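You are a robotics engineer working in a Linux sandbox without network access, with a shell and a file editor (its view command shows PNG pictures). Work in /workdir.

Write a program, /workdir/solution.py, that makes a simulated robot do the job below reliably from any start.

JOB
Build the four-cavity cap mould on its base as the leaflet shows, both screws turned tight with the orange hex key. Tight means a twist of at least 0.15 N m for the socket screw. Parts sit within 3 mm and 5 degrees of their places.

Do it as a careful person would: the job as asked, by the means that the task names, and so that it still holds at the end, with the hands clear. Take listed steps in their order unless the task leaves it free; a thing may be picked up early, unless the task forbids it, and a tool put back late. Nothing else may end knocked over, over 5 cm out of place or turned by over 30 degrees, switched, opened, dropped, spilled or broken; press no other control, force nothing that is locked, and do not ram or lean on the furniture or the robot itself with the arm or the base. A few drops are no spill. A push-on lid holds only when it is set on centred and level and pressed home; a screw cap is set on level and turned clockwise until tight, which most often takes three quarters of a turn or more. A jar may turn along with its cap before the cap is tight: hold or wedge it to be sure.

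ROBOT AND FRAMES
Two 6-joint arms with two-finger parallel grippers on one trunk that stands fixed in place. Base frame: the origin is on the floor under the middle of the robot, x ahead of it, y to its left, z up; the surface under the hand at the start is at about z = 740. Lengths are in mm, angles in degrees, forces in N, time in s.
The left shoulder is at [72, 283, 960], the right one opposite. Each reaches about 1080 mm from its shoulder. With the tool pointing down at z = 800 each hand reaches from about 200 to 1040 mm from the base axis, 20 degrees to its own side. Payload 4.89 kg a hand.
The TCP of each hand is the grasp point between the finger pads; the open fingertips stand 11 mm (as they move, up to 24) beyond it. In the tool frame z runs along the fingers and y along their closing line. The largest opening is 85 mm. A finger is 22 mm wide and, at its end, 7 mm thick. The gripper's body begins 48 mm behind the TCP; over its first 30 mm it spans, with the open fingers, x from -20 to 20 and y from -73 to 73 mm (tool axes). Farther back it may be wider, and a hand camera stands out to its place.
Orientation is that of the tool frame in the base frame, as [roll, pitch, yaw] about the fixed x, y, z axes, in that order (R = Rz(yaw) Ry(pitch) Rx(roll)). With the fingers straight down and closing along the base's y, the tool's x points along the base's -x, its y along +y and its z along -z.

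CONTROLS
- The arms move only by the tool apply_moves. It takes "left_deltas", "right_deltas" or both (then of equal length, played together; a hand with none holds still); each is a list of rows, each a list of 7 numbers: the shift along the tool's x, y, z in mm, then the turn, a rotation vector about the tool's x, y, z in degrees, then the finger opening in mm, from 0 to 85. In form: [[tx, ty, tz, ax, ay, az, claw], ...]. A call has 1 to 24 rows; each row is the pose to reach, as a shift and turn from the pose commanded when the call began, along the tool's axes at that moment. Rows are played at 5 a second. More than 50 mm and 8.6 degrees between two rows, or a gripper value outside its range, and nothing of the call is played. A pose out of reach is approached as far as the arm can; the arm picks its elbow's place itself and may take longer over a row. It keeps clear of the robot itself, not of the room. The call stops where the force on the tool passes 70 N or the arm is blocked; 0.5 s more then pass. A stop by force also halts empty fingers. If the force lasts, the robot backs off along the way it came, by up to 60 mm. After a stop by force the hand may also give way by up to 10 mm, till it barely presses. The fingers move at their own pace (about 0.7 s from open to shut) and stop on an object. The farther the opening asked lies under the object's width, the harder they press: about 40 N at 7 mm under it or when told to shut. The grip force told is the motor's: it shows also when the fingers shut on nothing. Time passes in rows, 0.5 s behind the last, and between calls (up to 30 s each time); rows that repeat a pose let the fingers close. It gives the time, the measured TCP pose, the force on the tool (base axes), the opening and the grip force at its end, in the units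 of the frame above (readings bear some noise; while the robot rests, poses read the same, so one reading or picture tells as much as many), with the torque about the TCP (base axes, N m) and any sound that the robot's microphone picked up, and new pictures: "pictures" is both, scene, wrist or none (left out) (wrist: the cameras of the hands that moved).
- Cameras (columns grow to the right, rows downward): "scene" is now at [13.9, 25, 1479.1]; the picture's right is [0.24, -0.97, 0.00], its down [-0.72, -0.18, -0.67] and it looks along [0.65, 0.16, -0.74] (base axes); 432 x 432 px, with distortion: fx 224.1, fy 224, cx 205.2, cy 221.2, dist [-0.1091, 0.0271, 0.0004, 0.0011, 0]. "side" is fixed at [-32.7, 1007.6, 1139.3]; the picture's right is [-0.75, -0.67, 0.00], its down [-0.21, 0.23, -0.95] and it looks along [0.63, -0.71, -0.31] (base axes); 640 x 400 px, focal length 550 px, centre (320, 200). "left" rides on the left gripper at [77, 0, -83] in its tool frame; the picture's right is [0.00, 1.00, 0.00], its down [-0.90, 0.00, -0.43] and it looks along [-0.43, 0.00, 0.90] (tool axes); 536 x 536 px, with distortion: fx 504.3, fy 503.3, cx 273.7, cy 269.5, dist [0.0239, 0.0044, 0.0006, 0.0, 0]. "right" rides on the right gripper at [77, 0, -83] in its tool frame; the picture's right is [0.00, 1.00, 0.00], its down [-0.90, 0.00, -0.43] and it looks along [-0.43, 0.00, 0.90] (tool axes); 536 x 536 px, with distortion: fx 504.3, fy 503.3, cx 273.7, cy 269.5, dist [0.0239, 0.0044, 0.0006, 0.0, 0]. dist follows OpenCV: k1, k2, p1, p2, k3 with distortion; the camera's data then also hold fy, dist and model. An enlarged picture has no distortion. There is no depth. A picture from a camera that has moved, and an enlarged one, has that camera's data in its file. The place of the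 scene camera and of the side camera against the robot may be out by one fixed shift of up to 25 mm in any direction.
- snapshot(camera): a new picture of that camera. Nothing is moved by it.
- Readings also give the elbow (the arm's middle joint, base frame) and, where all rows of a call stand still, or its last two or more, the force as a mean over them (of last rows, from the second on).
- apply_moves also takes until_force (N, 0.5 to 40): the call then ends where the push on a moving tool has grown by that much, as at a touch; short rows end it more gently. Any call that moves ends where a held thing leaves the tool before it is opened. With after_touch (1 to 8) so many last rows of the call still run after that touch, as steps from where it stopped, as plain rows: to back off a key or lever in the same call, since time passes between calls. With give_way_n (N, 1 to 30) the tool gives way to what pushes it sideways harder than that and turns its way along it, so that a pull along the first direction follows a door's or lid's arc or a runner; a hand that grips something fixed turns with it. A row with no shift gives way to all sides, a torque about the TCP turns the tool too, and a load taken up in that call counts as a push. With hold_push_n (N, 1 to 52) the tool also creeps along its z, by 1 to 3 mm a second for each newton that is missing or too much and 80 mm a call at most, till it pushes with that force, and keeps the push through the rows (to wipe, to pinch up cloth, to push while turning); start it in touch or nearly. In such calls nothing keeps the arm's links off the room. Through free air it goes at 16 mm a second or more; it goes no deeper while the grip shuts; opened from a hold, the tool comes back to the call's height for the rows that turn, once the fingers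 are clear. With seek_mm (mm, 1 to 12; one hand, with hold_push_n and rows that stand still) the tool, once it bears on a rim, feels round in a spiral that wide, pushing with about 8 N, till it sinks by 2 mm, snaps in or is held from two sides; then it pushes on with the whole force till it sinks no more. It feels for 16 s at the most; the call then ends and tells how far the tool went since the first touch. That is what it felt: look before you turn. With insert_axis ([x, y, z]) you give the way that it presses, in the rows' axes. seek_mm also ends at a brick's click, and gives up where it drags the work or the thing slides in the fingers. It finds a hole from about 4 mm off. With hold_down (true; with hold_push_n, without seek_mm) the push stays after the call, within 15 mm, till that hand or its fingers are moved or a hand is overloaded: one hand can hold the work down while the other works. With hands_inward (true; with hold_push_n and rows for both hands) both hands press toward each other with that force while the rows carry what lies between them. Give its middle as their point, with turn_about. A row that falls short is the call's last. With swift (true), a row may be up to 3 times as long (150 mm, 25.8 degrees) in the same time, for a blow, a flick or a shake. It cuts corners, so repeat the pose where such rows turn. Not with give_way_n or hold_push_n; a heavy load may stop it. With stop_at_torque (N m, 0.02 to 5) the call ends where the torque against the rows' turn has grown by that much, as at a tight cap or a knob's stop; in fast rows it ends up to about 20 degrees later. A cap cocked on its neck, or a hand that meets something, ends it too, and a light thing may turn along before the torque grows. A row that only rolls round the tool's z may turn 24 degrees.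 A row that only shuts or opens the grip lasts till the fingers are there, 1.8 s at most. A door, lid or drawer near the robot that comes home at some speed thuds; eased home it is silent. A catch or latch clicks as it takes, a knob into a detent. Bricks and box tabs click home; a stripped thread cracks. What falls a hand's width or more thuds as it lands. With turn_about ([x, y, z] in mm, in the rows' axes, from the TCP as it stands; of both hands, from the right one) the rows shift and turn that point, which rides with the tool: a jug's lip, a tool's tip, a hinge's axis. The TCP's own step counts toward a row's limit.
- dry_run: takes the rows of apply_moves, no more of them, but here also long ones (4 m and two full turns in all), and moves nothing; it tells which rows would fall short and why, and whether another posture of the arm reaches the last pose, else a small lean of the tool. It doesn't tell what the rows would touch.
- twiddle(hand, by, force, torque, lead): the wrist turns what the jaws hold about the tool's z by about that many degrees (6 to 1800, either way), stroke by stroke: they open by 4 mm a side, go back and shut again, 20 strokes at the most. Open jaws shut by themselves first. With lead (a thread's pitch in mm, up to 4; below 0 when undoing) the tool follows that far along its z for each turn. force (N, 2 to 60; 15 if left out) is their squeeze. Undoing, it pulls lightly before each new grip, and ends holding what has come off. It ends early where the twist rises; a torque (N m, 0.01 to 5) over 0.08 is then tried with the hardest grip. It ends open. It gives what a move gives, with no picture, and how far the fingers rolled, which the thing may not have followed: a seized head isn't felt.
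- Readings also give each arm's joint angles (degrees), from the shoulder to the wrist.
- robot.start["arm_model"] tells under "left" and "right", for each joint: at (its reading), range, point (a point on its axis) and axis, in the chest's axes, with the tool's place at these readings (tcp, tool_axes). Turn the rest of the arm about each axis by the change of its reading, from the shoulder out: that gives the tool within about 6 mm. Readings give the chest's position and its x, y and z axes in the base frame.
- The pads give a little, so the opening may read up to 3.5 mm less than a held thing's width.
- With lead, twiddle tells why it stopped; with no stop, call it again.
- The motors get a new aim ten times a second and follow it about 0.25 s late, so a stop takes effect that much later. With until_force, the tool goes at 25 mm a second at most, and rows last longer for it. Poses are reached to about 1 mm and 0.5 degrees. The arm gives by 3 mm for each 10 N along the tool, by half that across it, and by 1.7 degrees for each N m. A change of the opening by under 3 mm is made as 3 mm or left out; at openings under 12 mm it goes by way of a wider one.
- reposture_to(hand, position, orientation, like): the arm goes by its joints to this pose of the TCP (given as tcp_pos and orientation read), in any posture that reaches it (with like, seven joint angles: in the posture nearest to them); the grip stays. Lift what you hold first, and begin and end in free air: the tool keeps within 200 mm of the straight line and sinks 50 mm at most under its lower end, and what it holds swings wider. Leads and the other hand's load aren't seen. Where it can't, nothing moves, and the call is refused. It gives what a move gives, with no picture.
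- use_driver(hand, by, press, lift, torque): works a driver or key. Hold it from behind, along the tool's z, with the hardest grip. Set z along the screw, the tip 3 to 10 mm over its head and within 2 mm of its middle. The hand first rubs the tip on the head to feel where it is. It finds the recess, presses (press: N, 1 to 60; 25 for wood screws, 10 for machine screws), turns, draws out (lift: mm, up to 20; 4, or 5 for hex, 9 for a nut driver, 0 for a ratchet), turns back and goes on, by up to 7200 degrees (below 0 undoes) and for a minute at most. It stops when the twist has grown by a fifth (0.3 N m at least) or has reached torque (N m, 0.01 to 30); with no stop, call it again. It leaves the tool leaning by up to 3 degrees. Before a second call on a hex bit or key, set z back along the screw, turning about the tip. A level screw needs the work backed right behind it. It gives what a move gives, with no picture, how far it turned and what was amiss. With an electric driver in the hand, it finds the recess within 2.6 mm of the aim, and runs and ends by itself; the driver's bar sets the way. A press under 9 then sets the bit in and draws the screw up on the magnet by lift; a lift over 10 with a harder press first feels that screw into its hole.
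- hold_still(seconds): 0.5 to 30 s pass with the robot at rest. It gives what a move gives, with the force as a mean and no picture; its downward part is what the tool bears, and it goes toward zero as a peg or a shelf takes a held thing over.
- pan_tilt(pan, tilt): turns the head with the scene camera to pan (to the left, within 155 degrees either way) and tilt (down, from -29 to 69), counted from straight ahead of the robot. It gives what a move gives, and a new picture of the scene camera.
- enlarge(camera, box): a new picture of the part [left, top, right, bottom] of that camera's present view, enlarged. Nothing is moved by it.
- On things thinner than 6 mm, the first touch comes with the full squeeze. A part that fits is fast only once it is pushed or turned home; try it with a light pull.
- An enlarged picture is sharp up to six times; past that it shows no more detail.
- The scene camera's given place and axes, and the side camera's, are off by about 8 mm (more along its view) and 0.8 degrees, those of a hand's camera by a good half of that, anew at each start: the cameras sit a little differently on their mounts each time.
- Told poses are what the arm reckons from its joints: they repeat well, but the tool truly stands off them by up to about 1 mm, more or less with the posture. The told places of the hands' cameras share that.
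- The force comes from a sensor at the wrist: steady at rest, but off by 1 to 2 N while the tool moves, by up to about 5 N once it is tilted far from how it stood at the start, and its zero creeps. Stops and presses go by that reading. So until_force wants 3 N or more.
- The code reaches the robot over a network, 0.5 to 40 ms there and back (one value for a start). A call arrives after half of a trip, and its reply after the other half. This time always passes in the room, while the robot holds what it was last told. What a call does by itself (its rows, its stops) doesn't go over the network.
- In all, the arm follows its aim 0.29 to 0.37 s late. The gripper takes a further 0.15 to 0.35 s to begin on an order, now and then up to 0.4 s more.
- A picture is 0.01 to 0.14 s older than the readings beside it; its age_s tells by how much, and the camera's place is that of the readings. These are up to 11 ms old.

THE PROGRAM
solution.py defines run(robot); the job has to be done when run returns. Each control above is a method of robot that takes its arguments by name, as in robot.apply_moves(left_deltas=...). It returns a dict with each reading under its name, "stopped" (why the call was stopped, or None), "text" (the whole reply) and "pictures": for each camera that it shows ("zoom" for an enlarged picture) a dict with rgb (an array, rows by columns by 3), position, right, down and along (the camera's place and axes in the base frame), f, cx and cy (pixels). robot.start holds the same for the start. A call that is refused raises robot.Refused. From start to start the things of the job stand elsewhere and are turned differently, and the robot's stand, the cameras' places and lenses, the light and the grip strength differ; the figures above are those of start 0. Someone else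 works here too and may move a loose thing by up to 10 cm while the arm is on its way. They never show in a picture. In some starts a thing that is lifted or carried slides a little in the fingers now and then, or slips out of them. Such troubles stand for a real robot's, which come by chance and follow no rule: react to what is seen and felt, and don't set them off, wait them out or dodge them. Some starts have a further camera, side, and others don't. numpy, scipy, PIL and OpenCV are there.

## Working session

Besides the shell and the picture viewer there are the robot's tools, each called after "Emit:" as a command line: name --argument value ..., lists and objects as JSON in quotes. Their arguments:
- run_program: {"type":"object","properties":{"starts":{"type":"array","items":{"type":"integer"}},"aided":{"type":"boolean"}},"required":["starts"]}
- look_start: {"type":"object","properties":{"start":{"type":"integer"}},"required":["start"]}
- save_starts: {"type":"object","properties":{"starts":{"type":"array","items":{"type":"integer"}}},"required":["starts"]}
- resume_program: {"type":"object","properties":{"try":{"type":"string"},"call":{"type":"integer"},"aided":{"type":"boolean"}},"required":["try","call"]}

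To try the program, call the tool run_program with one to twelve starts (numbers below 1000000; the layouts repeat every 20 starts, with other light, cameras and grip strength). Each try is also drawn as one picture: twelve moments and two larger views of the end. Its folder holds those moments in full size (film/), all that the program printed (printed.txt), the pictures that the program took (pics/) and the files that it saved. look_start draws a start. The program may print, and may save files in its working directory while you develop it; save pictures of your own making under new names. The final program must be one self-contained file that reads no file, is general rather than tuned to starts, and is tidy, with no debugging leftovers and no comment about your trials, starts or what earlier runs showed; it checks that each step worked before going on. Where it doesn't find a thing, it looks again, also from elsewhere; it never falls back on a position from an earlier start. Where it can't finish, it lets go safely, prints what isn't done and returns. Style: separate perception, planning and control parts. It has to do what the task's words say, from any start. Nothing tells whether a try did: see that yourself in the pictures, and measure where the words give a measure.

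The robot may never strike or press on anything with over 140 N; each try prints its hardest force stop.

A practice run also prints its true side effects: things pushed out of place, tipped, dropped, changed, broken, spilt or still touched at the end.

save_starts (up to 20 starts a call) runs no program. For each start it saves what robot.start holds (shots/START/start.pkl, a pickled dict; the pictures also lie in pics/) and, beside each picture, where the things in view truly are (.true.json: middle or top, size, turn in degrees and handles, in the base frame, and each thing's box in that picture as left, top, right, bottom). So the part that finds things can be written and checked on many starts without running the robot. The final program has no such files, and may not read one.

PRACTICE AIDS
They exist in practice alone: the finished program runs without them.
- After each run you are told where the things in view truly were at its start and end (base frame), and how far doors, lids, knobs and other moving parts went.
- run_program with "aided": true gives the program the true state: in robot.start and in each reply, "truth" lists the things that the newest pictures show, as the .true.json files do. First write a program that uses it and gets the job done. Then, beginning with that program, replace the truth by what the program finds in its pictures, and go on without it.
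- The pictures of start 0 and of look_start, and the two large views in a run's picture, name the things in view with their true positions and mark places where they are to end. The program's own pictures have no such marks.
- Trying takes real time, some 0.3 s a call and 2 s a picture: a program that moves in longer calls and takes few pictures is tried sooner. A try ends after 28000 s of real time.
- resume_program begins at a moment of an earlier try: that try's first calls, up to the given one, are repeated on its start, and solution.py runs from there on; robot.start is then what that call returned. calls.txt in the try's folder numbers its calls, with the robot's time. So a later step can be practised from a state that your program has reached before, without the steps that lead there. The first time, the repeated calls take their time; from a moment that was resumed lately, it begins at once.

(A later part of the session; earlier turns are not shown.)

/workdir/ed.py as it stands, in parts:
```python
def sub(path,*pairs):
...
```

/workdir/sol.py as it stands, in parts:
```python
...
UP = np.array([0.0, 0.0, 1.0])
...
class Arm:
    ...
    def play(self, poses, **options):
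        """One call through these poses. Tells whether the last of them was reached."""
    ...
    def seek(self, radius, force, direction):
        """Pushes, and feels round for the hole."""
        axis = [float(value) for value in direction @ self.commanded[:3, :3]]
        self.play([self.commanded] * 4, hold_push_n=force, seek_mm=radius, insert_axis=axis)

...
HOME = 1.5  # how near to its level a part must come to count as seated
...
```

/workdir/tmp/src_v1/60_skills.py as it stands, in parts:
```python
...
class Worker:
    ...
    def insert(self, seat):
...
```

```bash
cd /workdir && cat src/50_control.py && cat src/70_job.py && cat dev.py && cat build.py
```

```text
# ======================================================================================
# Control
# ======================================================================================


class Arm:
    """Moves one arm. Rows count from the pose last commanded, so that pose is kept track of."""

    def __init__(self, robot, side):
        self.robot, self.side, self.reading = robot, side, robot.start
        self.camera, self.claw = Camera(), WIDE_OPEN
        self.table = TABLE_LEVEL  # by this arm's reckoning
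        self.bias, self.looks = np.zeros(3), 0  # how the readings stand off the poses told with pictures
        self.first_view = self.look()
        self.commanded, self.agreements = self.pose, 1

    def read(self, name):
        return np.array(self.reading[f"{self.side}_{name}"], float)

    @property
    def pose(self):
        pose = shift(*self.read("tcp_pos") + self.bias)
        pose[:3, :3] = Rotation.from_euler("xyz", self.read("orientation"), degrees=True).as_matrix()
        return pose

    @property
    def posture(self):
        return Posture(self.side, bool(self.read("joint angles")[5] < 0))

    @property
    def opening(self):
        return float(self.read("grip_width"))

    def rows(self, poses):
        steps = np.array([step_of(inverse(self.commanded) @ pose) for pose in poses])
        for earlier, later in zip(steps[:, 3:], steps[1:, 3:]):
            if length(later - earlier) > 180:  # past half a turn
                later -= 360 * unit(later)
        return {f"{self.side}_deltas": [[*step, float(self.claw)] for step in steps.tolist()]}

    def can_follow(self, path):
        sparse = path[::-1 - len(path) // 24][::-1]
        return "would fall short" not in self.robot.dry_run(**self.rows(sparse))["text"]

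    def play(self, poses, **options):
        """One call through these poses. Tells whether the last of them was reached."""
        self.reading = self.robot.apply_moves(**self.rows(poses), **options)
        miss = step_of(inverse(poses[-1]) @ self.pose)
        on_track = length(miss[:3]) < 1.3 and length(miss[3:]) < 0.8 and not self.reading["stopped"]
        self.agreements = min(self.agreements + 1, 8) if on_track and "hold_push_n" not in options else 1
        self.commanded = poses[-1] @ motion(miss / self.agreements)
        return length(miss[:3]) < 6 and length(miss[3:]) < 3

    def follow(self, path, **options):
        """Along a path of any length, coming to rest at its end."""
        path = path + path[-1:]
        return all(self.play(path[first:first + 21], **options) for first in range(0, len(path), 21))

    def glide(self, goal, row_shift=25.0):
        return self.follow(straight(self.commanded, goal, row_shift))

    def settle(self, goal):
        """Comes down onto a pose in steps, each making up for how far the joints lagged in the last."""
        for height in (8, 4, 0):
            self.glide(raised(goal, height) @ inverse(self.pose) @ self.commanded)

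    def feel(self, goal, force, row_shift):
        """Straight toward a pose, until it is reached or something is touched."""
        path = straight(self.commanded, goal, max(row_shift, length(goal[:3, 3] - self.commanded[:3, 3]) / 23))
        self.play(path, until_force=force)

    def seek(self, radius, force, direction):
        """Pushes, and feels round for the hole."""
        axis = [float(value) for value in direction @ self.commanded[:3, :3]]
        self.play([self.commanded] * 4, hold_push_n=force, seek_mm=radius, insert_axis=axis)

    def twist(self, centre, angles, **options):
        """Turns through these angles about the upright through a point."""
        self.play([level(centre, angle) @ shift(*-centre) @ self.commanded for angle in angles], **options)

    def set_claw(self, opening):
        self.claw = min(opening, WIDE_OPEN)
        self.play([self.commanded])

    def flip_wrist(self):
        """Changes to the other posture, the tool ending where it is."""
        like = Posture(self.side, not self.posture.flipped).joints(self.pose)
        self.reading = self.robot.reposture_to(hand=self.side, position=self.read("tcp_pos").tolist(),
                                               orientation=self.read("orientation").tolist(), like=like.tolist())
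        self.commanded, self.agreements = self.pose, 1

    def view_of(self, picture):
        view = View(picture, self.camera, self.opening)
        self.looks += 1
        self.bias = self.bias + (view.tool - self.pose)[:3, 3] / self.looks
        return view

    def look(self):
        return self.view_of(self.robot.snapshot(camera=self.side)["pictures"][self.side])

    def look_closer(self, point, radius):
        """An enlarged view of what lies around a point."""
        view = self.first_view
        point = apply(view.tool @ inverse(self.pose), point)
        half = np.clip(radius / view.pixel_size(point), 45, view.size.min() / 2)
        middle = np.clip(view.project(point), half, view.size - half)
        box = [int(value) for value in np.r_[middle - half, middle + half]]
        return self.view_of(self.robot.enlarge(camera=self.side, box=box)["pictures"]["zoom"])


# ======================================================================================
# The job
# ======================================================================================

ATTEMPTS = 8


def persist(worker, step):
    """Repeats a step until it has worked. At every other attempt a held thing is taken afresh."""
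    worker.bench.refused.clear()
    for attempt in range(ATTEMPTS):
        try:
            if attempt and (attempt % 2 == 0 or worker.bench.mould in worker.bench.lost):
                worker.put_down()
            if attempt and not worker.held:
                worker.look_over(worker.arm.pose[:3, 3])
            for seat in worker.bench.vacated():
                worker.install(seat)
            return step()
        except Mishap as mishap:
            if attempt == ATTEMPTS - 1:
                raise
            print(f"{mishap}; trying again")


def steps_of(worker):
    def fitting(seats):
        return [(f"fit the {seat.shape.name}", partial(worker.install, seat)) for seat in seats]

    return ([("find the parts", worker.take_stock)] + fitting(BEFORE_TIGHTENING)
            + [("tighten a screw", partial(worker.tighten, number)) for number in range(2)]
            + [("put the key back", worker.put_key_back)] + fitting(AFTER_TIGHTENING))


def run(robot):
    worker = Worker(robot)
    steps = steps_of(worker)
    try:
        while steps:
            persist(worker, steps[0][1])
            del steps[0]
    except (Mishap, robot.Refused) as mishap:
        print(f"Stopped: {mishap}. Not done: " + ", ".join(name for name, _ in steps))
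    else:
        print("The mould is built.")
    with suppress(Mishap, robot.Refused):
        worker.put_down()
        worker.park()
# ---------------- development tail ----------------
import pickle, time, os, json
np.set_printoptions(precision=2, suppress=True, linewidth=200)
CFG = json.load(open('/workdir/cfg.json'))
SEATS = BEFORE_TIGHTENING + AFTER_TIGHTENING
SHAPES = {s.name: s for s in list(globals().values()) if isinstance(s, Shape)}


DROPS = {'plan': {}}
T0 = time.time()


class Counted:
    def __init__(self, robot):
        self._r, self.n = robot, 0
    def sabotage(self, a, k):
        w = DROPS.get('worker')
        if len(k) == 1 and w and w.held and DROPS.get('step') in DROPS['plan']:
            (key, rows), = k.items()
            left = DROPS['plan'][DROPS['step']]
            if len(rows) >= 3 and (left < len(rows) - 1 or DROPS.get('calls', 0) >= 1):
                at = min(left, len(rows) - 2)
                del DROPS['plan'][DROPS['step']]
                DROPS['calls'] = 0
                rows = [list(r) for r in (rows + rows[-1:] * 3)[:at + 3]]
                for row in rows[at:]:
                    row[6] = min(85.0, w.arm.opening + 14)
                a(**{key: rows})
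                self.n += 1
                r = dict(a(**{key: [[0.0] * 7]}))
                r['stopped'] = 'the held thing left the tool'
                print('DROP', DROPS['step'], w.held.shape.name, 'call', self.n, 'at', r[key.split('_')[0] + '_tcp_pos'])
                return r
            if len(rows) >= 3:
                DROPS['plan'][DROPS['step']] = max(0, left - len(rows) + 1)
                DROPS['calls'] = DROPS.get('calls', 0) + 1
        return a(**k)
    def __getattr__(self, name):
        a = getattr(self._r, name)
        if name in ('start', 'Refused'):
            return a
        def call(**k):
            self.n += 1
            r = self.sabotage(a, k) if name == 'apply_moves' else a(**k)
            if r.get('stopped') and 'force on the tool changed' not in r['stopped'] and 'sank' not in r['stopped'] or 'out of reach' in r['text'] or 'fall short' in r['text'] or 'sound' in r['text']:
                print('   !', self.n, ' | '.join(l for l in r['text'].split('\n') if not l.startswith(('left_', 'right_', 'chest', 'head', 'time', 'left joints', 'right joints')))[:260])
            return r
        return call


def _note(self, *values, pivot=None):
    out = []
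    for v in values:
        if isinstance(v, Fit):
            p = self.arm.pose if pivot is None else pivot
            out.append('%.2f/%d %s' % (v.support, v.count, step_of(inverse(p) @ v.move @ p).round(2) + 0))
        else:
            out.append('%.2f' % v if isinstance(v, float) else str(v)[:60])
    print('  ', self.robot.n, *out)
    if values[0] in ('hold', 'refit', 'trim', 'tip', 'examine', 'closer', 'grasp'):
        LOG.append((self.robot.n, values[:1], _state(self)))
Worker.note = _note
LOG = []


def _state(w):
    b = w.bench
    return dict(table=b.table, things=[(t.shape.name, t.pose) for t in b.things], mould=[b.things.index(t) for t in b.mould if t in b.things], bare=b.bare, extent=b.extent,
                groups=[[(t.shape.name, t.pose) for t in g] for g in b.groups], lost=[[(t.shape.name, t.pose) for t in g] for g in b.lost],
                seated=[(SEATS.index(s), b.mould.index(t)) for s, t in b.seated.items() if t in b.mould], side=w.arm.side, held=w.held and (w.held.shape.name, w.held.pose, w.held.width), n=w.robot.n, opening=w.arm.opening,
                arms={s: dict(cam=dict(a.camera.__dict__), claw=a.claw, table=a.table, bias=a.bias, looks=a.looks, commanded=a.commanded, agreements=a.agreements) for s, a in w.arms.items()})


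def _restore(w, st):
    b = w.bench
    b.table, b.bare = st['table'], st['bare'] if st['bare'].shape[1] == 2 else st['bare'][st['bare'][:, 2] > 35, :2]
    b.extent = st.get('extent', np.array([b.bare.min(0) - 40, b.bare.max(0) + 40]))
    if 'groups' in st:
        b.groups, b.lost = [[[Thing(SHAPES[n], p) for n, p in g] for g in st[k]] for k in ('groups', 'lost')]
    else:
        things = [Thing(SHAPES[n], p) for n, p in st['things']]
        mould = [things[i] for i in st['mould']]
        holder = [t for t in things if t.shape is HOLDER] + [t for t in things if t.shape in (PILLAR, SPRUE, KEY) and t not in mould]
        b.groups, b.lost = [mould, holder] + [[t] for t in things if t not in mould + holder], []
    b.mould, b.holder = [next(g for g in b.groups + b.lost if g[0].shape is s) for s in (BASE, HOLDER)]
    b.seated = {SEATS[i]: b.mould[j] for i, j in st.get('seated', [])}
    w.arm, w.held = w.arms[st['side']], st['held'] and Hold(SHAPES[st['held'][0]], *st['held'][1:])
    w.robot.n += CFG.get('call', st['n'])
    for s, d in st['arms'].items():
        d = dict(d)
        w.arms[s].camera.__dict__.update(d.pop('cam'))
        if length((d['commanded'] - w.arms[s].pose)[:3, 3]) > 2:
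            d.update(commanded=w.arms[s].pose, claw=0 if w.held and s == w.arm.side else w.arms[s].opening)
        w.arms[s].__dict__.update(d)


if CFG.get('twist'):
    _seat_pose = Bench.seat_pose
    Bench.seat_pose = lambda b, seat: _seat_pose(b, seat) @ turn(z=CFG['twist'] * (seat.shape is RETAINER))
_steps_of, _run = steps_of, run


def steps_of(worker):
    steps = list(enumerate(_steps_of(worker)))
    if CFG.get('resume'):
        _restore(worker, pickle.load(open(f"/workdir/runs/{CFG['resume']}/states.pkl", 'rb'))[CFG['step']])
        steps = steps[CFG['step']:]
    if CFG.get('script'):
        steps = [(CFG['step'], ('script', lambda: exec(open('/workdir/tmp/' + CFG['script']).read(), {**globals(), 'w': worker})))]
    steps = [s for s in steps if s[0] < CFG.get('until', 99)]
    states = {}
    if CFG.get('drops'):
        import random
        rng = random.Random(str(worker.robot.start['left_tcp_pos']) + str(worker.robot.start['pictures']['left']['f']) + str(CFG.get('seed')))
        kinds = CFG.get('kinds') or [[1, 2, 3, 4], [6, 7], [8, 9], [11, 12], [14, 15, 16, 17], [19, 20], [21], [22], [5, 13, 18]]
        DROPS.update(worker=worker, plan={rng.choice(kind): rng.randrange(1, 14) for kind in rng.sample(kinds, CFG['drops'])})
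    def wrapped(i, name, step):
        def go():
            states.setdefault(i, _state(worker))
            pickle.dump(states, open('states.pkl', 'wb'))
            print(f"#{i} {name} call {worker.robot.n} t {worker.arm.reading['time']} {worker.arm.side}")
            DROPS['step'] = i
            if time.time() - T0 > CFG.get('limit', 1e9):
                raise SystemExit
            try:
                step()
            finally:
                states[i + 1] = _state(worker)
                pickle.dump(states, open('states.pkl', 'wb'))
                pickle.dump(LOG, open('log.pkl', 'wb'))
            if i == 0:
                print('table', [a.table for a in worker.arms.values()], [step_of(a.camera.mount) for a in worker.arms.values()], [a.bias for a in worker.arms.values()], [g[0].shape.name for g in worker.bench.lost])
        return go
    return [(name, wrapped(i, name, step)) for i, (name, step) in steps]


def run(robot):
    import io, contextlib, traceback
    t = time.time()
    with open('log.txt', 'w', buffering=1) as f, contextlib.redirect_stdout(f):
        try:
            _run(Counted(robot))
        except SystemExit:
            print('TIME LIMIT at step', DROPS.get('step'))
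        except Exception:
            print('CRASH', traceback.format_exc()[-1200:])
    lines = open('log.txt').read().split('\n')
    import re
    text = '\n'.join(l[:200] for l in lines if l and not l.startswith(('  ', '#', 'table')))
    text = re.sub(r'DROP (\d+) [^\n]*\n[^\n]*slipped out of the fingers', r'D\1', text).replace('; trying again', '').replace('the ', '').split('. Not done')[0]
    print(text.replace('\n', '; ')[-CFG.get("tail", 900):], '| seeks', sum(' seek ' in l for l in lines), '| real %.0f s' % (time.time() - t))
import glob,sys
parts=sorted(glob.glob('/workdir/src/[0-9]*.py'))
text=''.join(open(p).read() for p in parts).rstrip()+'\n'
open('/workdir/sol.py','w').write(text)
if len(sys.argv)>1:
    for extra in sys.argv[1:]:
        if extra!='final': text+='\n\n'+open(extra).read()
    if 'final' in sys.argv:
        import re
        text=re.sub(r'\n *self\.note\(.*','',text)
        text=text.replace('\n    def note(self, *values, **named):\n        pass\n','')
        assert 'note' not in text
    elif open('/workdir/cfg.json').read().strip()=='{}':
        text=text.replace("json.load(open('/workdir/cfg.json'))","{}")
    open('/workdir/solution.py','w').write(text)
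```

```bash
cd /workdir && cat ed.py && cat > tmp/e1.py <<'EOF'
import sys; sys.path.insert(0,'/workdir')
from ed import sub
sub('60', '''        for force in (15, 28, 40):
            if (arm.pose - tool)[2, 3] > HOME:
                arm.seek(1.5, force, -UP)
''', '''        for force in (20, 35, 50):
            if (arm.pose - tool)[2, 3] > HOME:
                arm.push(force)
''')
sub('50', '''    def twist(self''', '''    def push(self, force):
        """Presses along the fingers for a while."""
        self.play([self.commanded] * 12, hold_push_n=force)

    def twist(self''')
EOF
python3 tmp/e1.py && python3 build.py dev.py && cat cfg.json
```

```text
def sub(path,*pairs):
    p='/workdir/src/'+[f for f in __import__('os').listdir('/workdir/src') if f.startswith(path)][0] if path[0].isdigit() else path
    s=open(p).read()
    for a,b in zip(pairs[::2],pairs[1::2]):
        if isinstance(a,tuple):
            assert s.count(a[0])==1,(s.count(a[0]),a[0]);i=s.index(a[0]);j=s.index(a[1],i+1) if a[1] else len(s);s=s[:i]+b+s[j:]
        else:
            assert s.count(a)==1,(s.count(a),a);s=s.replace(a,b)
    open(p,'w').write(s)
{"resume":"040_start121","step":11,"call":383,"until":13}
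```

Emit:
resume_program --try "040_start121" --call 383

```text
start 121: the program ran to its end; ended at 1429 s after 441 calls; force stops 0; side effects: none; picture: runs/043_start121/film.png
truly, at the start (base frame, mm): mould base middle [453.0, 212.0, 752.0], turned -90.0 degrees; core retainer plate middle [269.0, 523.0, 746.0], turned 97.0 degrees; stripper plate middle [394.0, 550.0, 746.0], turned -88.0 degrees; cavity plate middle [629.0, 508.0, 753.0], turned -165.0 degrees; core middle [293.0, 287.0, 764.0], turned 48.0 degrees; stripper ring middle [566.0, 224.0, 746.0], turned -103.0 degrees; core middle [306.0, -164.0, 764.0], turned -10.0 degrees; stripper ring middle [267.0, 177.0, 746.0], turned 39.0 degrees; core middle [374.0, 29.0, 764.0], turned 84.0 degrees; stripper ring middle [337.0, 98.0, 746.0], turned -6.0 degrees; core middle [588.0, -155.0, 764.0], turned 157.0 degrees; stripper ring middle [428.0, -66.0, 746.0], turned -27.0 degrees; guide pillar middle [516.0, -31.0, 783.0], turned -93.0 degrees; guide bush middle [272.0, -116.0, 756.0], turned 71.0 degrees; guide pillar middle [514.0, -71.0, 783.0], turned -93.0 degrees; guide bush middle [227.0, -194.0, 756.0], turned 86.0 degrees
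truly, at the end (base frame, mm): mould base middle [453.0, 212.0, 752.0], turned -90.0 degrees; core retainer plate middle [453.0, 211.0, 771.0], turned 90.0 degrees; stripper plate middle [394.0, 550.0, 746.0], turned -88.0 degrees; cavity plate middle [629.0, 508.0, 753.0], turned -165.0 degrees; core middle [453.0, 149.0, 783.0], turned 47.0 degrees; stripper ring middle [566.0, 224.0, 746.0], turned -103.0 degrees; core middle [453.0, 275.0, 783.0], turned -40.0 degrees; stripper ring middle [267.0, 177.0, 746.0], turned 39.0 degrees; core middle [453.0, 190.0, 783.0], turned 128.0 degrees; stripper ring middle [337.0, 98.0, 746.0], turned -6.0 degrees; core middle [453.0, 232.0, 783.0], turned -114.0 degrees; stripper ring middle [428.0, -66.0, 746.0], turned -27.0 degrees; guide pillar middle [453.0, 94.0, 784.0], turned -148.0 degrees; guide bush middle [272.0, -116.0, 756.0], turned 71.0 degrees; guide pillar middle [453.0, 328.0, 784.0], turned -124.0 degrees; guide bush middle [227.0, -194.0, 756.0], turned 86.0 degrees
guide pillar does not go home; guide pillar does not go home; guide pillar does not go home; guide pillar does not go home; guide pillar does not go home; guide pillar does not go home; The mould is built. | seeks 21 | real 1267 s
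```

```bash
cd /workdir && grep -E "touch|seek|press|#|does not|!" runs/043_start121/log.txt | cut -c1-200 | head -70; echo; grep -E "touch|seek|press|#|does not|!" runs/040_start121/log.txt | sed -n '/#11/,/#13/p' | cut -c1-200 | head -50
```

```text
#11 fit the guide pillar call 385 t 737.0 left
   402 touch 19.07 [-0.4 -0.8  0.6] [0.39 0.13]
   403 touch 18.87 [-0.4 -0.9  0.9] [0.49 0.03]
   407 press 18.99
   408 press seek 18.69 [-2.  -0.9 18.6] [0.83 0.6 ] None
   409 press seek 18.39 [-2.7 -0.9 33.4] [1.53 0.3 ] None
   410 press seek 18.39 [-4.5 -0.6 49.2] [ 2.33 -0.  ] None
the guide pillar does not go home; trying again
   466 touch 18.99 [-0.3 -0.4  0.6] [0.23 0.12]
   467 touch 18.79 [-0.6 -0.6  0.9] [0.23 0.12]
   471 press 18.87
   472 press seek 18.47 [-1.9 -0.7 21. ] [1.55 0.36] None
   473 press seek 18.17 [-2.8 -0.8 36.2] [2.35 0.46] None
   474 press seek 18.27 [-3.5 -0.9 51.3] [ 2.75 -0.14] None
the guide pillar does not go home; trying again
   530 touch 18.95 [-0.2 -0.7  0.4] [0.6  0.28]
   531 touch 18.85 [-0.1 -0.6  0. ] [0.7  0.28]
   535 press 18.77
   536 press seek 18.37 [-1.9 -0.9 20.9] [1.13 0.39] None
   537 press seek 18.37 [-3.  -0.7 33.4] [2.03 0.49] None
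   538 press seek 18.27 [-4.3 -0.3 51.3] [2.53 0.19] None
the guide pillar does not go home; trying again
   594 touch 30.49 [-0.9  0.  -0.1] [0.57 0.12]
   595 touch 18.59 [-1.  -0.1  1. ] [0.67 0.42]
   596 touch 18.69 [-0.7  0.1  1.1] [0.67 0.42]
   600 press 18.47
   601 press seek 18.47 [-2.1 -1.1 18.7] [1.68 0.05] None
   602 press seek 18.07 [-3.2 -1.  36.1] [2.08 0.45] None
   603 press seek 17.97 [-4.1 -1.1 48.6] [ 2.98 -0.35] None
the guide pillar does not go home; trying again
   659 touch 18.87 [-0.6 -0.7  0.3] [0.74 0.49]
   660 touch 18.77 [-1.  -0.8  0.8] [0.74 0.59]
   664 press 18.25
   665 press seek 18.25 [-2.7 -0.8 20.9] [ 1.1  -0.55] None
   666 press seek 18.05 [-3.5 -1.2 36.3] [ 1.8  -0.65] None
   667 press seek 17.85 [-6.1 -0.7 49.6] [2.6  0.05] None
the guide pillar does not go home; trying again
   723 touch 18.65 [-0.8 -1.1  0.8] [0.5  0.03]
   724 touch 18.65 [-0.5 -0.6  0.7] [0.6  0.03]
   728 press 18.25
   729 press seek 18.15 [-2.3 -0.6 18.7] [1.84 1.2 ] None
   730 press seek 17.75 [-3.6 -0.2 36.1] [2.84 1.1 ] None
   731 press seek 17.65 [-4.1  0.4 48.9] [3.34 1.  ] None
the guide pillar does not go home; trying again
   787 touch 18.33 [-0.8 -0.4  1. ] [0.36 0.14]
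   788 touch 17.33 [-0.6 -0.1 -1.8] [0.46 0.04]
   789 touch 5.93 [-0.7 -0.5 -4.7] [ 0.36 -0.16]
   790 touch 1.43 [-3.6 -0.4  5. ] [0.36 0.14]
#11 fit the guide pillar call 793 t 1378.7 left
#12 fit the guide pillar call 793 t 1378.7 left
   810 touch 18.57 [-1.1 -0.9  0.5] [-0.11 -0.2 ]
   811 touch 18.47 [-0.9 -0.8  0.4] [-0.11 -0.2 ]
   815 press 18.65
   816 press seek 18.35 [-2.7 -1.  19.9] [ 0.88 -0.57] None
   817 press seek 18.55 [-3.5 -1.1 34.5] [ 1.18 -1.67] None
   818 press seek -0.45 [-8.2  4.2 49.9] [ 1.48 -0.97] None

#11 fit the guide pillar call 383 t 737.0 left
   400 touch 19.05 [-0.4 -0.6  1. ] [ 0.31 -0.01]
   401 touch 18.94 [-0.7 -0.5  0.8] [ 0.41 -0.11]
   403 touch 19.25 [-0.8 -0.9  0.5] [-0.97  0.11]
   404 touch 19.15 [-1.2 -1.   0.8] [-0.77  0.21]
   406 touch 19.04 [-1.  -0.1  0.3] [-0.67  0.11]
   407 touch 18.84 [-2.7 -0.9  1.1] [-0.87  0.01]
   409 touch 19.25 [-5.8  0.4  1.6] [-1.37  0.22]
   410 touch 19.16 [-5.4 -0.5  1.7] [-1.27 -0.08]
   412 touch 18.84 [-5.5  0.3  1.5] [0.33 0.01]
   413 touch 18.74 [-5.6  0.5  2. ] [0.33 0.01]
   415 touch 19.55 [-3.9 -0.9  0.3] [-3.07 -0.36]
   417 touch 18.94 [-3.6 -1.7  0.6] [0.13 0.31]
   418 touch 18.74 [-3.6 -2.3  1.8] [0.03 0.31]
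   419 seek 17.35 [1.81 0.89]
   420 touch 17.45 [-3.8 -2.2  1.4] [1.81 1.09]
   421 seek 15.35 [1.21 6.19]
   422 touch 15.35 [-1.6 -1.9  1.2] [1.01 5.99]
   423 seek 13.87 [-4.99  3.59]
   424 touch 13.67 [-0.6 -0.8 -0.2] [-5.09  3.59]
   428 press 16.78
   429 press seek -0.12
#12 fit the guide pillar call 432 t 853.8 left
   ! 441 
#12 fit the guide pillar call 478 t 920.2 left
   495 touch 19.73 [-1.  -0.2  1.1] [0.84 0.19]
   496 touch 19.73 [-0.3 -0.6  0.3] [0.84 0.29]
   498 touch 19.14 [ 2.  -1.   0.3] [ 0.52 -0.03]
   499 touch 18.73 [ 1.9 -1.5  0.6] [ 1.32 -0.13]
   501 touch 18.83 [3.4 0.2 0.5] [-0.18  0.28]
   502 touch 18.73 [3.3 0.2 1. ] [-0.18  0.08]
   504 touch 19.14 [ 1.8 -0.7  0.2] [2.12 0.16]
   505 touch 19.04 [ 0.3 -0.6  0.1] [2.42 0.06]
   507 touch 18.93 [1.6 0.5 0.7] [ 0.32 -0.12]
   508 touch 18.83 [ 4.  -0.5  0.3] [0.12 0.18]
   510 touch 20.34 [ 3.2 -0.6 -1.8] [2.82 0.05]
   511 touch 18.94 [ 1.6 -0.8  1.4] [3.42 0.05]
   512 touch 18.85 [ 0.8 -0.7  0.5] [ 3.22 -0.25]
   514 touch 19.13 [1.7 0.4 0.7] [ 0.52 -0.32]
   515 touch 19.03 [2.8 0.9 0.6] [ 0.62 -0.22]
   516 seek 17.34 [-1.66 -0.41]
   517 touch 17.44 [ 0.7 -2.3  0.2] [-1.56 -0.11]
   518 seek 15.83 [-0.06 -4.91]
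   519 touch 15.63 [-0.6  0.   0.1] [-0.26 -5.41]
   520 seek 12.94 [ 0.84 -0.21]
   521 touch -1.85 [-2.1  0.5  7.7] [ 0.64 -0.61]
#13 fit the stripper plate call 524 t 1029.8 left
```

```bash
cd /workdir && diff -r tmp/src_v8 src; cat src/20_kit.py
```

```text
diff -r tmp/src_v8/40_planning.py src/40_planning.py
401,406d400
<     def aims_into_line(self, pose):
<         """Aims for a pillar that is through the retainer plate: they draw its hole over the one in the base."""
<         base = self.mould[0].pose
<         aside = apply(inverse(base), pose[:3, 3])[1]
<         return [shift(*-(aside + np.sign(aside) * beyond) * base[:3, 1]) @ pose for beyond in (1, 0, 2.5, 0, 4, 0)]
< 
diff -r tmp/src_v8/50_control.py src/50_control.py
76a77,84
>     def push(self, force):
>         """Presses along the fingers for a while."""
>         self.play([self.commanded] * 12, hold_push_n=force)
> 
>     def twist(self, centre, angles, **options):
>         """Turns through these angles about the upright through a point."""
>         self.play([level(centre, angle) @ shift(*-centre) @ self.commanded for angle in angles], **options)
> 
diff -r tmp/src_v8/60_skills.py src/60_skills.py
364,367d363
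<             for aim in self.bench.aims_into_line(pose) if shape is PILLAR else []:
<                 if self.height_over(pose) > near:
<                     self.glide(self.holding_at(aim, self.height_over(pose) + 3))
<                     self.sink(aim, guided)
369c365
<                 if self.height_over(pose) > near:
---
>                 if self.height_over(pose) > (guided if shape.slender else near):
383c379
<         arm, opening = self.arm, 2 + sum(2 * radius for _, radius in thing.shape.holes)
---
>         arm, opening = self.arm, sum(2 * radius + 2 for _, radius in thing.shape.holes)
386c382,383
<         self.glide(raised(tool, 20))
---
>         if not arm.glide(raised(tool, 30)):
>             return False
389,391c386,389
<         if (arm.pose - tool)[2, 3] > HOME:
<             arm.seek(1.5, 15, -UP)
<             self.note("press seek", (arm.pose - tool)[2, 3])
---
>         for force in (20, 35, 50):
>             if (arm.pose - tool)[2, 3] > HOME:
>                 arm.push(force)
>                 self.note("press seek", (arm.pose - tool)[2, 3], arm.read("force"), (arm.pose - tool)[:2, 3], arm.reading["stopped"])
393c391
<         self.glide(raised(tool, 45))
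---
>         arm.glide(raised(tool, 45))
530,532c528
<             start = shift(*-head[:3, 3]) @ self.arm.commanded
<             self.arm.play([level(head[:3, 3], -share * STROKE / 2) @ start for share in np.arange(1, 19) / 18],
<                           hold_push_n=8, stop_at_torque=2 * TIGHT_TORQUE)
---
>             self.arm.twist(head[:3, 3], np.linspace(0, -STROKE / 2, 19)[1:], hold_push_n=8, stop_at_torque=2 * TIGHT_TORQUE)
# ======================================================================================
# The kit: what its parts look like and where each belongs
# ======================================================================================

WOOD, STEEL, BRASS, BLUE, RED, BLACK = range(6)


def circle(radius, height, x=0.0):
    """An edge, like all edges an array of points, each with its direction: n x 2 x 3."""
    angles = np.linspace(0, 2 * np.pi, int(14 + 2 * radius), endpoint=False)
    spokes = np.c_[np.cos(angles), np.sin(angles), 0 * angles]
    return np.stack([[x, 0, height] + radius * spokes, np.cross(UP, spokes)], axis=1)


def line(start, end):
    start, end = np.array(start, float), np.array(end, float)
    count = int(max(8, 2 + length(end - start) / 4))
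    points = start + np.outer((np.arange(count) + 0.5) / count, end - start)
    return np.stack([points, np.tile(unit(end - start), (count, 1))], axis=1)


def flanks(start, end, radius, eye):
    """The two outlines of a rod, as the eye sees them."""
    axis = line(start, end)
    point, direction = axis[0]
    toward = eye - point - (eye - point) @ direction * direction
    near = min(1.0, radius / max(length(toward), 1e-9))
    aside = np.sqrt(1 - near**2) * np.cross(direction, unit(toward))
    return [axis + [radius * (near * unit(toward) + side * aside), np.zeros(3)] for side in (-1, 1)]


class Turned:
    """A round solid, given by the corners (radius, height) of its profile from the foot up."""

    def __init__(self, *profile):
        self.profile = np.array(profile, float)
        radius = self.profile[:, 0].max()
        self.bounds = np.array([[-radius, -radius, profile[0][1]], [radius, radius, profile[-1][1]]])

    def distance(self, points):
        radii, heights = self.profile.T
        flat = np.stack([length(points[..., :2]), points[..., 2]], axis=-1)
        corners = np.vstack([[0, heights[0]], self.profile, [0, heights[-1]]])
        sides, offsets = np.diff(corners, axis=0), flat[..., None, :] - corners[:-1]
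        along = np.clip((offsets * sides).sum(-1) / (sides**2).sum(-1), 0, 1)
        gap = length(offsets - along[..., None] * sides).min(-1)
        inside = flat[..., 0] < np.interp(flat[..., 1], heights, radii, left=-1, right=-1)
        return np.where(inside, -gap, gap)

    def edges(self, eye):
        edges = [circle(radius, height) for radius, height in self.profile]
        for (radius, low), (next_radius, high) in zip(self.profile, self.profile[1:]):
            if radius == next_radius:
                edges += flanks([0, 0, low], [0, 0, high], radius, eye)
        return edges


class HexRod:
    """A six-sided upright rod, one corner toward x."""

    def __init__(self, width, low, high):
        self.width, self.rise = width, (high - low) * UP
        self.corners = np.array([apply(turn(z=angle), [width / np.sqrt(3), 0, low]) for angle in range(0, 360, 60)])
        self.bounds = np.array([self.corners.min(0), self.corners.max(0) + self.rise])

    def distance(self, points):
        aside = (points @ unit(np.cross(UP, self.corners)).T).max(-1) - self.width / 2
        return np.max([aside, self.bounds[0, 2] - points[..., 2], points[..., 2] - self.bounds[1, 2]], axis=0)

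    def edges(self, eye):
        order = (self.corners @ np.cross(UP, eye)).argsort()
        return ([line(corner, corner + self.rise) for corner in self.corners[order[[0, -1]]]]
                + [line(*pair) for pair in zip(self.corners, np.roll(self.corners, 1, axis=0))])


class Block:
    """A box about the origin of its frame, its edges sharp or rounded."""

    def __init__(self, size, frame=None, rounding=0.0):
        self.frame = shift(z=size[2] / 2) if frame is None else frame
        self.half, self.rounding = np.array(size) / 2 - rounding, rounding
        corners = apply(self.frame, np.array(list(product((-0.5, 0.5), repeat=3))) * size)
        self.bounds = np.array([corners.min(0), corners.max(0)])

    def distance(self, points):
        beyond = np.abs(apply(inverse(self.frame), points)) - self.half
        return length(np.maximum(beyond, 0)) + np.minimum(beyond.max(-1), 0) - self.rounding

    def edges(self, eye):
        edges = []
        for axis, a, b in product(range(3), (-1, 1), (-1, 1)):
            ends = apply(self.frame, np.roll([[-1, a, b], [1, a, b]], axis, axis=1) * self.half)
            edges += flanks(*ends, self.rounding, eye) if self.rounding else [line(*ends)]
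        return edges


@dataclass(eq=False)
class Shape:
    """A kind of thing. Its origin is the middle of its foot and its length lies along x."""

    name: str
    colour: int
    solids: tuple
    holes: tuple = ()  # (x, radius) of each opening in the top face
    grip_width: float = 0.0
    grip_level: float = 0.0  # of the fingertips, above the foot
    countersink: float = 0.0  # how much wider the openings are in the bottom face

    def __post_init__(self):
        corners = np.vstack([solid.bounds for solid in self.solids])
        self.bounds = np.array([corners.min(0), corners.max(0)])
        self.radius, self.height = self.bounds[1, 1], self.bounds[1, 2]
        self.round = all(isinstance(solid, Turned) for solid in self.solids)
        self.reversible = self.round and np.ptp(self.solids[0].profile[:, 0]) < 1.5  # much alike either way up
        self.spins = range(0, 360, 15 if self.round else 180)  # the turns after which it is as before
        self.slender = self.height > 70  # so long that it would swing in the fingers if its foot were dragged
        self.waist = (self.grip_level + self.height) / 2 * UP  # the middle of what the fingers hold

    def distance(self, points):
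        return np.min([solid.distance(points) for solid in self.solids], axis=0)

    def edges(self, eye):
        rims = [circle(radius, self.height, x) if eye[2] > 0 else circle(radius + self.countersink, 0, x)
                for x, radius in self.holes]
        return np.vstack(rims + [edge for solid in self.solids for edge in solid.edges(eye)])

    def beyond_outline(self, flat):
        """How far points (x, y) lie outside the shape, seen from above."""
        if self.round:
            return length(flat) - self.radius
        return (np.abs(flat) - self.bounds[1, :2]).max(-1)

    def on_top_face(self, flat):
        inside = self.beyond_outline(flat) < -1.0
        for x, radius in self.holes:
            inside &= length(flat - [x, 0]) > radius
        return inside

    @cached_property
    def skin(self):
        """Points that outline the shape."""
        return self.edges(np.array([300, 0, 1000]))[:, 0]

    @cached_property
    def flesh(self):
        """Points that fill the shape."""
        points = np.array(list(product(*np.linspace(*self.bounds, 12).T)))
        return points[(self.distance(points) < -0.8) & self.on_top_face(points[:, :2])]

    def resting(self, rotation):
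        """The pose in which the shape, turned so, touches a floor, its middle over the origin."""
        pose = rotation @ shift(*-self.bounds.mean(0))
        return raised(pose, -apply(pose, self.skin)[:, 2].min())


@dataclass(eq=False)
class Thing:
    shape: Shape
    pose: np.ndarray

    @property
    def top(self):
        return apply(self.pose, [0, 0, self.shape.height])

    @property
    def middle(self):
        return apply(self.pose, self.shape.bounds.mean(0))

    @property
    def skin(self):
        return apply(self.pose, self.shape.skin)

    @property
    def tilt(self):
        return angle_between(self.pose[:3, 2], UP)

    @property
    def upright(self):
        return self.tilt < 30

    def overturned(self):
        return Thing(self.shape, self.pose @ shift(z=self.shape.height) @ turn(y=180))

    def distance(self, points, horizon):
        """The distance of points from the thing, worked out no farther than the horizon."""
        local = apply(inverse(self.pose), points)
        low, high = self.shape.bounds
        near = ((local > low - horizon) & (local < high + horizon)).all(-1)
        gaps = np.full(near.shape, float(horizon))
        if near.any():
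            gaps[near] = np.minimum(horizon, self.shape.distance(local[near]))
        return gaps


def moved(things, move):
    return [Thing(thing.shape, move @ thing.pose) for thing in things]


def move_things(things, move):
    for thing in things:
        thing.pose = move @ thing.pose


def ends_of(thing):
    return [thing.pose @ shift(x=x) for x in thing.shape.bounds[:, 0]]


def members(groups):
    return [thing for group in groups for thing in group]


def pairs(*holes):
    return tuple((side * x, radius) for x, radius in holes for side in (-1, 1))


def plate(name, colour, height, holes, grip_level=1.5):
    return Shape(name, colour, (Block((268, 56, height)),), holes, 56.0, grip_level)


def turned(name, colour, profile, bore, grip_width, grip_level):
    return Shape(name, colour, (Turned(*profile),), ((0, bore),) if bore else (), grip_width, grip_level, 0.9)


BASE = Shape("mould base", STEEL, (Block((300, 110, 25)),),
             pairs((21, 15.3), (63, 15.3), (92, 4.15), (117, 6.35)))
RETAINER = plate("core retainer plate", BLACK, 12, pairs((21, 12.85), (63, 12.85), (92, 4.15), (117, 6.35)))
STRIPPER = plate("stripper plate", BLUE, 12, pairs((21, 16.75), (63, 16.75), (92, 7.5), (117, 6.15)))
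CAVITY = plate("cavity plate", STEEL, 26, pairs((117, 9.75)) + ((0, 5.3),), grip_level=4.0)
PLATES = RETAINER, STRIPPER, CAVITY
CORE = turned("core", STEEL, [(15, 0.2), (15, 6), (12.2, 6), (12.2, 37), (11.75, 46.4), (10.2, 48)], 0, 24.6, 24)
SCREW = turned("socket screw", BLACK, [(3.8, 0.8), (3.8, 16), (6.35, 16), (6.35, 24)], 3.5, 13.0, 13.5)
PILLAR = turned("guide pillar", STEEL, [(4.8, 0), (6, 1.2), (6, 75.8), (4.8, 77)], 0, 12.0, 56)
RING = turned("stripper ring", BRASS, [(15.45, 0), (16.4, 1), (16.4, 11), (15.45, 12)], 12.75, 32.6, 1.5)
BUSH = turned("guide bush", BRASS, [(9.3, 0.3), (9.3, 22), (12.4, 22), (12.4, 31.2), (11.6, 32)], 6.35, 24.5, 19)
SPRUE = turned("sprue bush", STEEL, [(5, 0), (5, 12), (12, 12), (12, 24.8), (10.8, 26)], 2.0, 24.0, 14.5)
LOCATOR = turned("locating ring", RED, [(23.85, 0), (24.8, 1), (24.8, 11), (23.85, 12)], 12.3, 49.6, 1.5)
KEY_HEAD = 110 * UP  # the middle of the key's handle
KEY = Shape("hex key", BRASS, (HexRod(5.9, 0.7, 100), Block((72, 18, 20), shift(*KEY_HEAD), rounding=5)),
            grip_width=18.0, grip_level=92.5)
KEY_HANDLE = turned("handle of the key", BRASS, [(10, 0), (10, 72)], 0, 0, 0)
KEY_TIP = Shape("tip of the key", BLACK, (HexRod(5.9, 0.7, 10),))
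HOLDER = Shape("holder", STEEL, (Block((230, 50, 34)),), ((-95, 6.8), (-55, 6.8), (-18, 4.7), (18, 4.7), (97, 4.16)))
LEAFLET = Shape("leaflet", STEEL, (Block((419, 300, 2), turn(x=57.7) @ shift(y=150, z=-1)),))
PRINTED_RINGS = np.array([[-160, 27, 43], [-36, 37, 59], [128, 24, 38]])  # red, in the leaflet's lowest row
PARKED_ARM = Shape("upper arm of the resting side", STEEL, (Turned((75, -55), (75, 500)),))
ROBOT_SHELF = Thing(Shape("shelf that carries the arms", BLACK, (Block((326, 1100, 55)),)), shift(z=745))
WALL = Shape("wall behind the table", STEEL, (Block((1000, 4000, 4000), shift(x=500)),))

KEY_SLOT = level((97, 0, 5), 90)  # in the holder's frame
PLAY_IN_HOLDER = {PILLAR: [1, 1, 0, 4, 4, 0], KEY: [1, 1, 0, 7, 7, 8], SPRUE: [2, 2, 0, 0, 0, 0]}


def whole_kit():
    """All that stands on the table, in groups that stay together. The first of a group carries the rest."""
    holder = [Thing(HOLDER, np.eye(4)), Thing(PILLAR, shift(-95, 0, 5)), Thing(PILLAR, shift(-55, 0, 5)),
              Thing(SPRUE, shift(56, 0, 22)), Thing(KEY, KEY_SLOT)]
    singles = [LEAFLET, BASE, RETAINER, STRIPPER, CAVITY, LOCATOR] + 4 * [CORE, RING] + 2 * [BUSH, SCREW]
    return [holder] + [[Thing(shape, np.eye(4))] for shape in singles]


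@dataclass(frozen=True)
class Seat:
    """The place of one part in the mould."""

    shape: Shape
    x: float  # along the base, from its middle
    level: float  # of the part's foot, above the table
    lead: float  # how far above that level the part first meets the mould
    proud: float = 0.0  # how far above it the fingers run out of room and have to let go


CAVITY_XS, SCREW_XS, PILLAR_XS = (-63, -21, 21, 63), (-92, 92), (-117, 117)
BEFORE_TIGHTENING = ([Seat(CORE, x, 19, 6) for x in CAVITY_XS] + [Seat(RETAINER, 0, 25, 42)]
                     + [Seat(SCREW, x, 25, 12) for x in SCREW_XS])
AFTER_TIGHTENING = ([Seat(PILLAR, x, 5, 32) for x in PILLAR_XS] + [Seat(STRIPPER, 0, 37, 45)]
                    + [Seat(RING, x, 45, 22, 3) for x in CAVITY_XS] + [Seat(CAVITY, 0, 49, 33)]
                    + [Seat(BUSH, x, 53, 29, 3.5) for x in PILLAR_XS]
                    + [Seat(SPRUE, 0, 63, 12), Seat(LOCATOR, 0, 75, 14)])
SCREW_HEAD, SOCKET_DEPTH, SCREW_TRAVEL = 8.0, 5.3, 5.0
TIGHT_TORQUE = 0.15  # N m
```

```bash
cd /workdir && cat > tmp/e1.py <<'EOF'
import sys; sys.path.insert(0,'/workdir')
from ed import sub
sub('60', '''        for force in (20, 35, 50):
            if (arm.pose - tool)[2, 3] > HOME:
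                arm.push(force)
''', '''        for effort in (partial(arm.seek, 1.5, 15), partial(arm.push, 30)):
            if (arm.pose - tool)[2, 3] > HOME:
                effort()
''', '(guided if shape.slender else near):', 'near:', 'self.arm.seek(radius, 15, -UP)', 'self.arm.seek(radius, 15)')
sub('50', '''    def seek(self, radius, force, direction):
        """Pushes, and feels round for the hole."""
        axis = [float(value) for value in direction @ self.commanded[:3, :3]]
''', '''    def seek(self, radius, force):
        """Pushes down, and feels round for the hole."""
        axis = [float(value) for value in -UP @ self.commanded[:3, :3]]
''')
EOF
python3 tmp/e1.py && grep -n "\.seek(" src/*.py; python3 build.py dev.py; grep -nE "no clear way|cannot bring|^#|DROP|slipped|grasp|!" runs/040_start118/log.txt | cut -c1-220 | sed -n '1,70p'
```

```text
src/60_skills.py:366:                    self.arm.seek(radius, 15)
1:#0 find the parts call 2 t 0.0 left
3:#1 fit the core call 67 t 129.4 left
4:   67 grasp left False 0 7 1.17
13:#2 fit the core call 89 t 178.8 left
14:   89 grasp left False 0 7 2.10
22:#3 fit the core call 109 t 205.2 left
23:   109 grasp left False 0 7 1.42
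31:#4 fit the core call 129 t 232.7 left
32:   129 grasp left False 0 7 1.19
40:#5 fit the core retainer plate call 149 t 261.1 left
41:   149 grasp left True 0 3 13.95
50:#6 fit the socket screw call 179 t 307.2 left
51:   179 grasp left False 0 7 2.56
60:#7 fit the socket screw call 202 t 345.4 left
61:   202 grasp right False 0 7 3.24
64:   ! 213 right hand would fall short: row 13, 14 (row 13: the arm would meet the other arm; short by 16.0 mm and 5.0 degrees; another posture of the arm reaches the last pose)
65:the right arm has no clear way; trying again
66:#7 fit the socket screw call 213 t 363.2 right
67:   ! 214 right hand would fall short: row 13, 14 (row 13: the arm would meet the other arm; short by 16.0 mm and 5.0 degrees; another posture of the arm reaches the last pose)
68:the right arm has no clear way; trying again
70:#7 fit the socket screw call 235 t 395.1 right
71:   235 grasp right False 0 7 2.91
74:   ! 244 right hand would fall short: row 13, 14 (row 13: the arm would meet the other arm; short by 15.0 mm and 5.0 degrees; another posture of the arm reaches the last pose)
75:the right arm has no clear way; trying again
76:#7 fit the socket screw call 244 t 410.1 right
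77:the hand cannot bring the socket screw to its place; trying again
79:#7 fit the socket screw call 265 t 441.1 right
80:   265 grasp left True 3 7 17.03
89:#8 tighten a screw call 292 t 485.1 left
90:   292 grasp left False 0 3 1.61
123:   ! 366 stopped in row 14 (left hand): the torque grew by the amount asked; the commanded pose is now the measured one
125:#9 tighten a screw call 367 t 662.0 left
146:   ! 416 stopped in row 16 (left hand): the torque grew by the amount asked; the commanded pose is now the measured one
148:#10 put the key back call 417 t 786.3 left
156:#11 fit the guide pillar call 432 t 811.1 left
157:   432 grasp left False 0 7 1.84
186:#12 fit the guide pillar call 474 t 876.9 left
187:   474 grasp left True 3 7 21.03
201:#13 fit the stripper plate call 498 t 917.7 left
202:   498 grasp left False 0 3 2.22
211:#14 fit the stripper ring call 528 t 964.9 left
212:   528 grasp left False 0 7 1.31
222:#15 fit the stripper ring call 552 t 999.4 left
223:   552 grasp left False 0 7 1.18
233:#16 fit the stripper ring call 576 t 1033.8 left
234:   576 grasp left False 0 7 1.24
244:#17 fit the stripper ring call 600 t 1069.6 left
245:   600 grasp left False 0 7 1.87
255:#18 fit the cavity plate call 624 t 1107.5 left
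256:   624 grasp left False 0 3 1.66
261:#18 fit the cavity plate call 654 t 1145.0 left
262:   654 grasp left False 0 3 9.56
271:#19 fit the guide bush call 683 t 1199.1 left
272:   683 grasp left True 0 7 13.94
282:#20 fit the guide bush call 710 t 1243.6 left
283:   710 grasp left False 0 7 1.19
294:#21 fit the sprue bush call 739 t 1293.2 left
295:   739 grasp left False 0 7 5.40
302:DROP 21 sprue bush call 750 at [495.1, 75.4, 906.7]
303:   ! 750 
304:the sprue bush slipped out of the fingers; trying again
307:#21 fit the sprue bush call 787 t 1362.7 left
308:   787 grasp left False 6 12 7.85
314:   829 grasp left False 9 12 17.96
318:   845 grasp left False 0 7 1.19
327:#22 fit the locating ring call 865 t 1484.9 left
328:   865 grasp left False 0 7 1.17
```

Emit:
resume_program --try "040_start121" --call 383

```text
start 121: the program ran to its end; ended at 1099 s after 138 calls; force stops 0; side effects: none; picture: runs/044_start121/film.png
truly, at the start (base frame, mm): mould base middle [453.0, 212.0, 752.0], turned -90.0 degrees; core retainer plate middle [269.0, 523.0, 746.0], turned 97.0 degrees; stripper plate middle [394.0, 550.0, 746.0], turned -88.0 degrees; cavity plate middle [629.0, 508.0, 753.0], turned -165.0 degrees; core middle [293.0, 287.0, 764.0], turned 48.0 degrees; stripper ring middle [566.0, 224.0, 746.0], turned -103.0 degrees; core middle [306.0, -164.0, 764.0], turned -10.0 degrees; stripper ring middle [267.0, 177.0, 746.0], turned 39.0 degrees; core middle [374.0, 29.0, 764.0], turned 84.0 degrees; stripper ring middle [337.0, 98.0, 746.0], turned -6.0 degrees; core middle [588.0, -155.0, 764.0], turned 157.0 degrees; stripper ring middle [428.0, -66.0, 746.0], turned -27.0 degrees; guide pillar middle [516.0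, -31.0, 783.0], turned -93.0 degrees; guide bush middle [272.0, -116.0, 756.0], turned 71.0 degrees; guide pillar middle [514.0, -71.0, 783.0], turned -93.0 degrees; guide bush middle [227.0, -194.0, 756.0], turned 86.0 degrees
truly, at the end (base frame, mm): mould base middle [453.0, 212.0, 752.0], turned -90.0 degrees; core retainer plate middle [453.0, 211.0, 771.0], turned 90.0 degrees; stripper plate middle [394.0, 550.0, 746.0], turned -88.0 degrees; cavity plate middle [629.0, 508.0, 753.0], turned -165.0 degrees; core middle [453.0, 149.0, 783.0], turned 47.0 degrees; stripper ring middle [566.0, 224.0, 746.0], turned -103.0 degrees; core middle [453.0, 275.0, 783.0], turned -40.0 degrees; stripper ring middle [267.0, 177.0, 746.0], turned 39.0 degrees; core middle [453.0, 190.0, 783.0], turned 128.0 degrees; stripper ring middle [337.0, 98.0, 746.0], turned -6.0 degrees; core middle [453.0, 232.0, 783.0], turned -114.0 degrees; stripper ring middle [428.0, -66.0, 746.0], turned -27.0 degrees; guide pillar middle [454.0, 95.0, 784.0], turned -146.0 degrees; guide bush middle [272.0, -116.0, 756.0], turned 71.0 degrees; guide pillar middle [453.0, 329.0, 784.0], turned -56.0 degrees; guide bush middle [227.0, -194.0, 756.0], turned 86.0 degrees
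guide pillar does not go home; The mould is built. | seeks 13 | real 764 s
```

```bash
cd /workdir && grep -E "touch|seek|press|#|does not|!" runs/044_start121/log.txt | cut -c1-200 | head -70; grep -n "seek" src/*.py
```

```text
#11 fit the guide pillar call 385 t 737.0 left
   402 touch 18.98 [-0.6 -0.7  0.9] [ 0.53 -0.46]
   403 touch 18.98 [-0.4 -0.7  0.8] [ 0.53 -0.36]
   404 seek 17.38 [ 1.43 -3.16]
   405 touch 17.38 [-1.2 -0.3  0.5] [ 1.43 -3.36]
   406 seek 15.68 [ 0.33 -3.96]
   407 touch 15.58 [ 0.7 -1.8  1.1] [ 0.63 -3.96]
   408 seek 14.44 [-4.07 -5.36]
   409 touch 14.66 [ 2.4 -0.5  0.1] [-3.57 -5.36]
   413 press 18.69
   414 press seek 18.59 [0.  0.5 7.7] [ 2.63 -0.53] None
   415 press seek 18.09 [ 0.6  0.1 27.7] [ 4.33 -0.53] None
the guide pillar does not go home; trying again
   471 touch 18.98 [-0.7 -1.1  0.7] [0.29 0.47]
   472 touch 18.88 [-0.7 -0.7  0.6] [0.49 0.47]
   473 seek 17.28 [1.79 1.77]
   474 touch 17.18 [-5.6  1.4  1.6] [1.79 0.97]
   475 seek 14.98 [1.39 5.37]
   476 touch 14.98 [-2.2 -2.8  1.7] [0.99 5.17]
   477 seek 7.45 [-3.01  2.67]
   478 touch 7.24 [-0.7 -0.6 -0.2] [-2.81  2.67]
   482 press -0.12
#11 fit the guide pillar call 485 t 983.1 left
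#12 fit the guide pillar call 485 t 983.1 left
   502 touch 18.87 [-1.  -0.5  1. ] [-0.02  0.57]
   503 touch 18.77 [-0.8 -0.4  0.7] [-0.02  0.47]
   504 seek 17.37 [1.48 0.77]
   505 touch 17.37 [-4.7  0.5  1.6] [1.58 0.67]
   506 seek 15.88 [-0.92  2.27]
   507 touch 15.88 [-0.5 -0.6  0.4] [-0.72  2.27]
   508 seek 14.17 [-0.42  2.27]
   509 touch 14.17 [-1.1  0.1  1.2] [-0.52  1.97]
   513 press 18.58
   514 press seek 18.48 [-1.9 -0.3  8.4] [ 2.39 -1.6 ] None
   515 press seek -0.32 [-4.4  0.2 29.4] [ 2.99 -2.6 ] None
src/50_control.py:72:    def seek(self, radius, force):
src/50_control.py:75:        self.play([self.commanded] * 4, hold_push_n=force, seek_mm=radius, insert_axis=axis)
src/60_skills.py:366:                    self.arm.seek(radius, 15)
src/60_skills.py:368:                    self.note("seek", self.height_over(pose), (self.arm.pose - self.holding_at(pose))[:2, 3])
src/60_skills.py:386:        for effort in (partial(arm.seek, 1.5, 15), partial(arm.push, 30)):
src/60_skills.py:389:                self.note("press seek", (arm.pose - tool)[2, 3], arm.read("force"), (arm.pose - tool)[:2, 3], arm.reading["stopped"])
```

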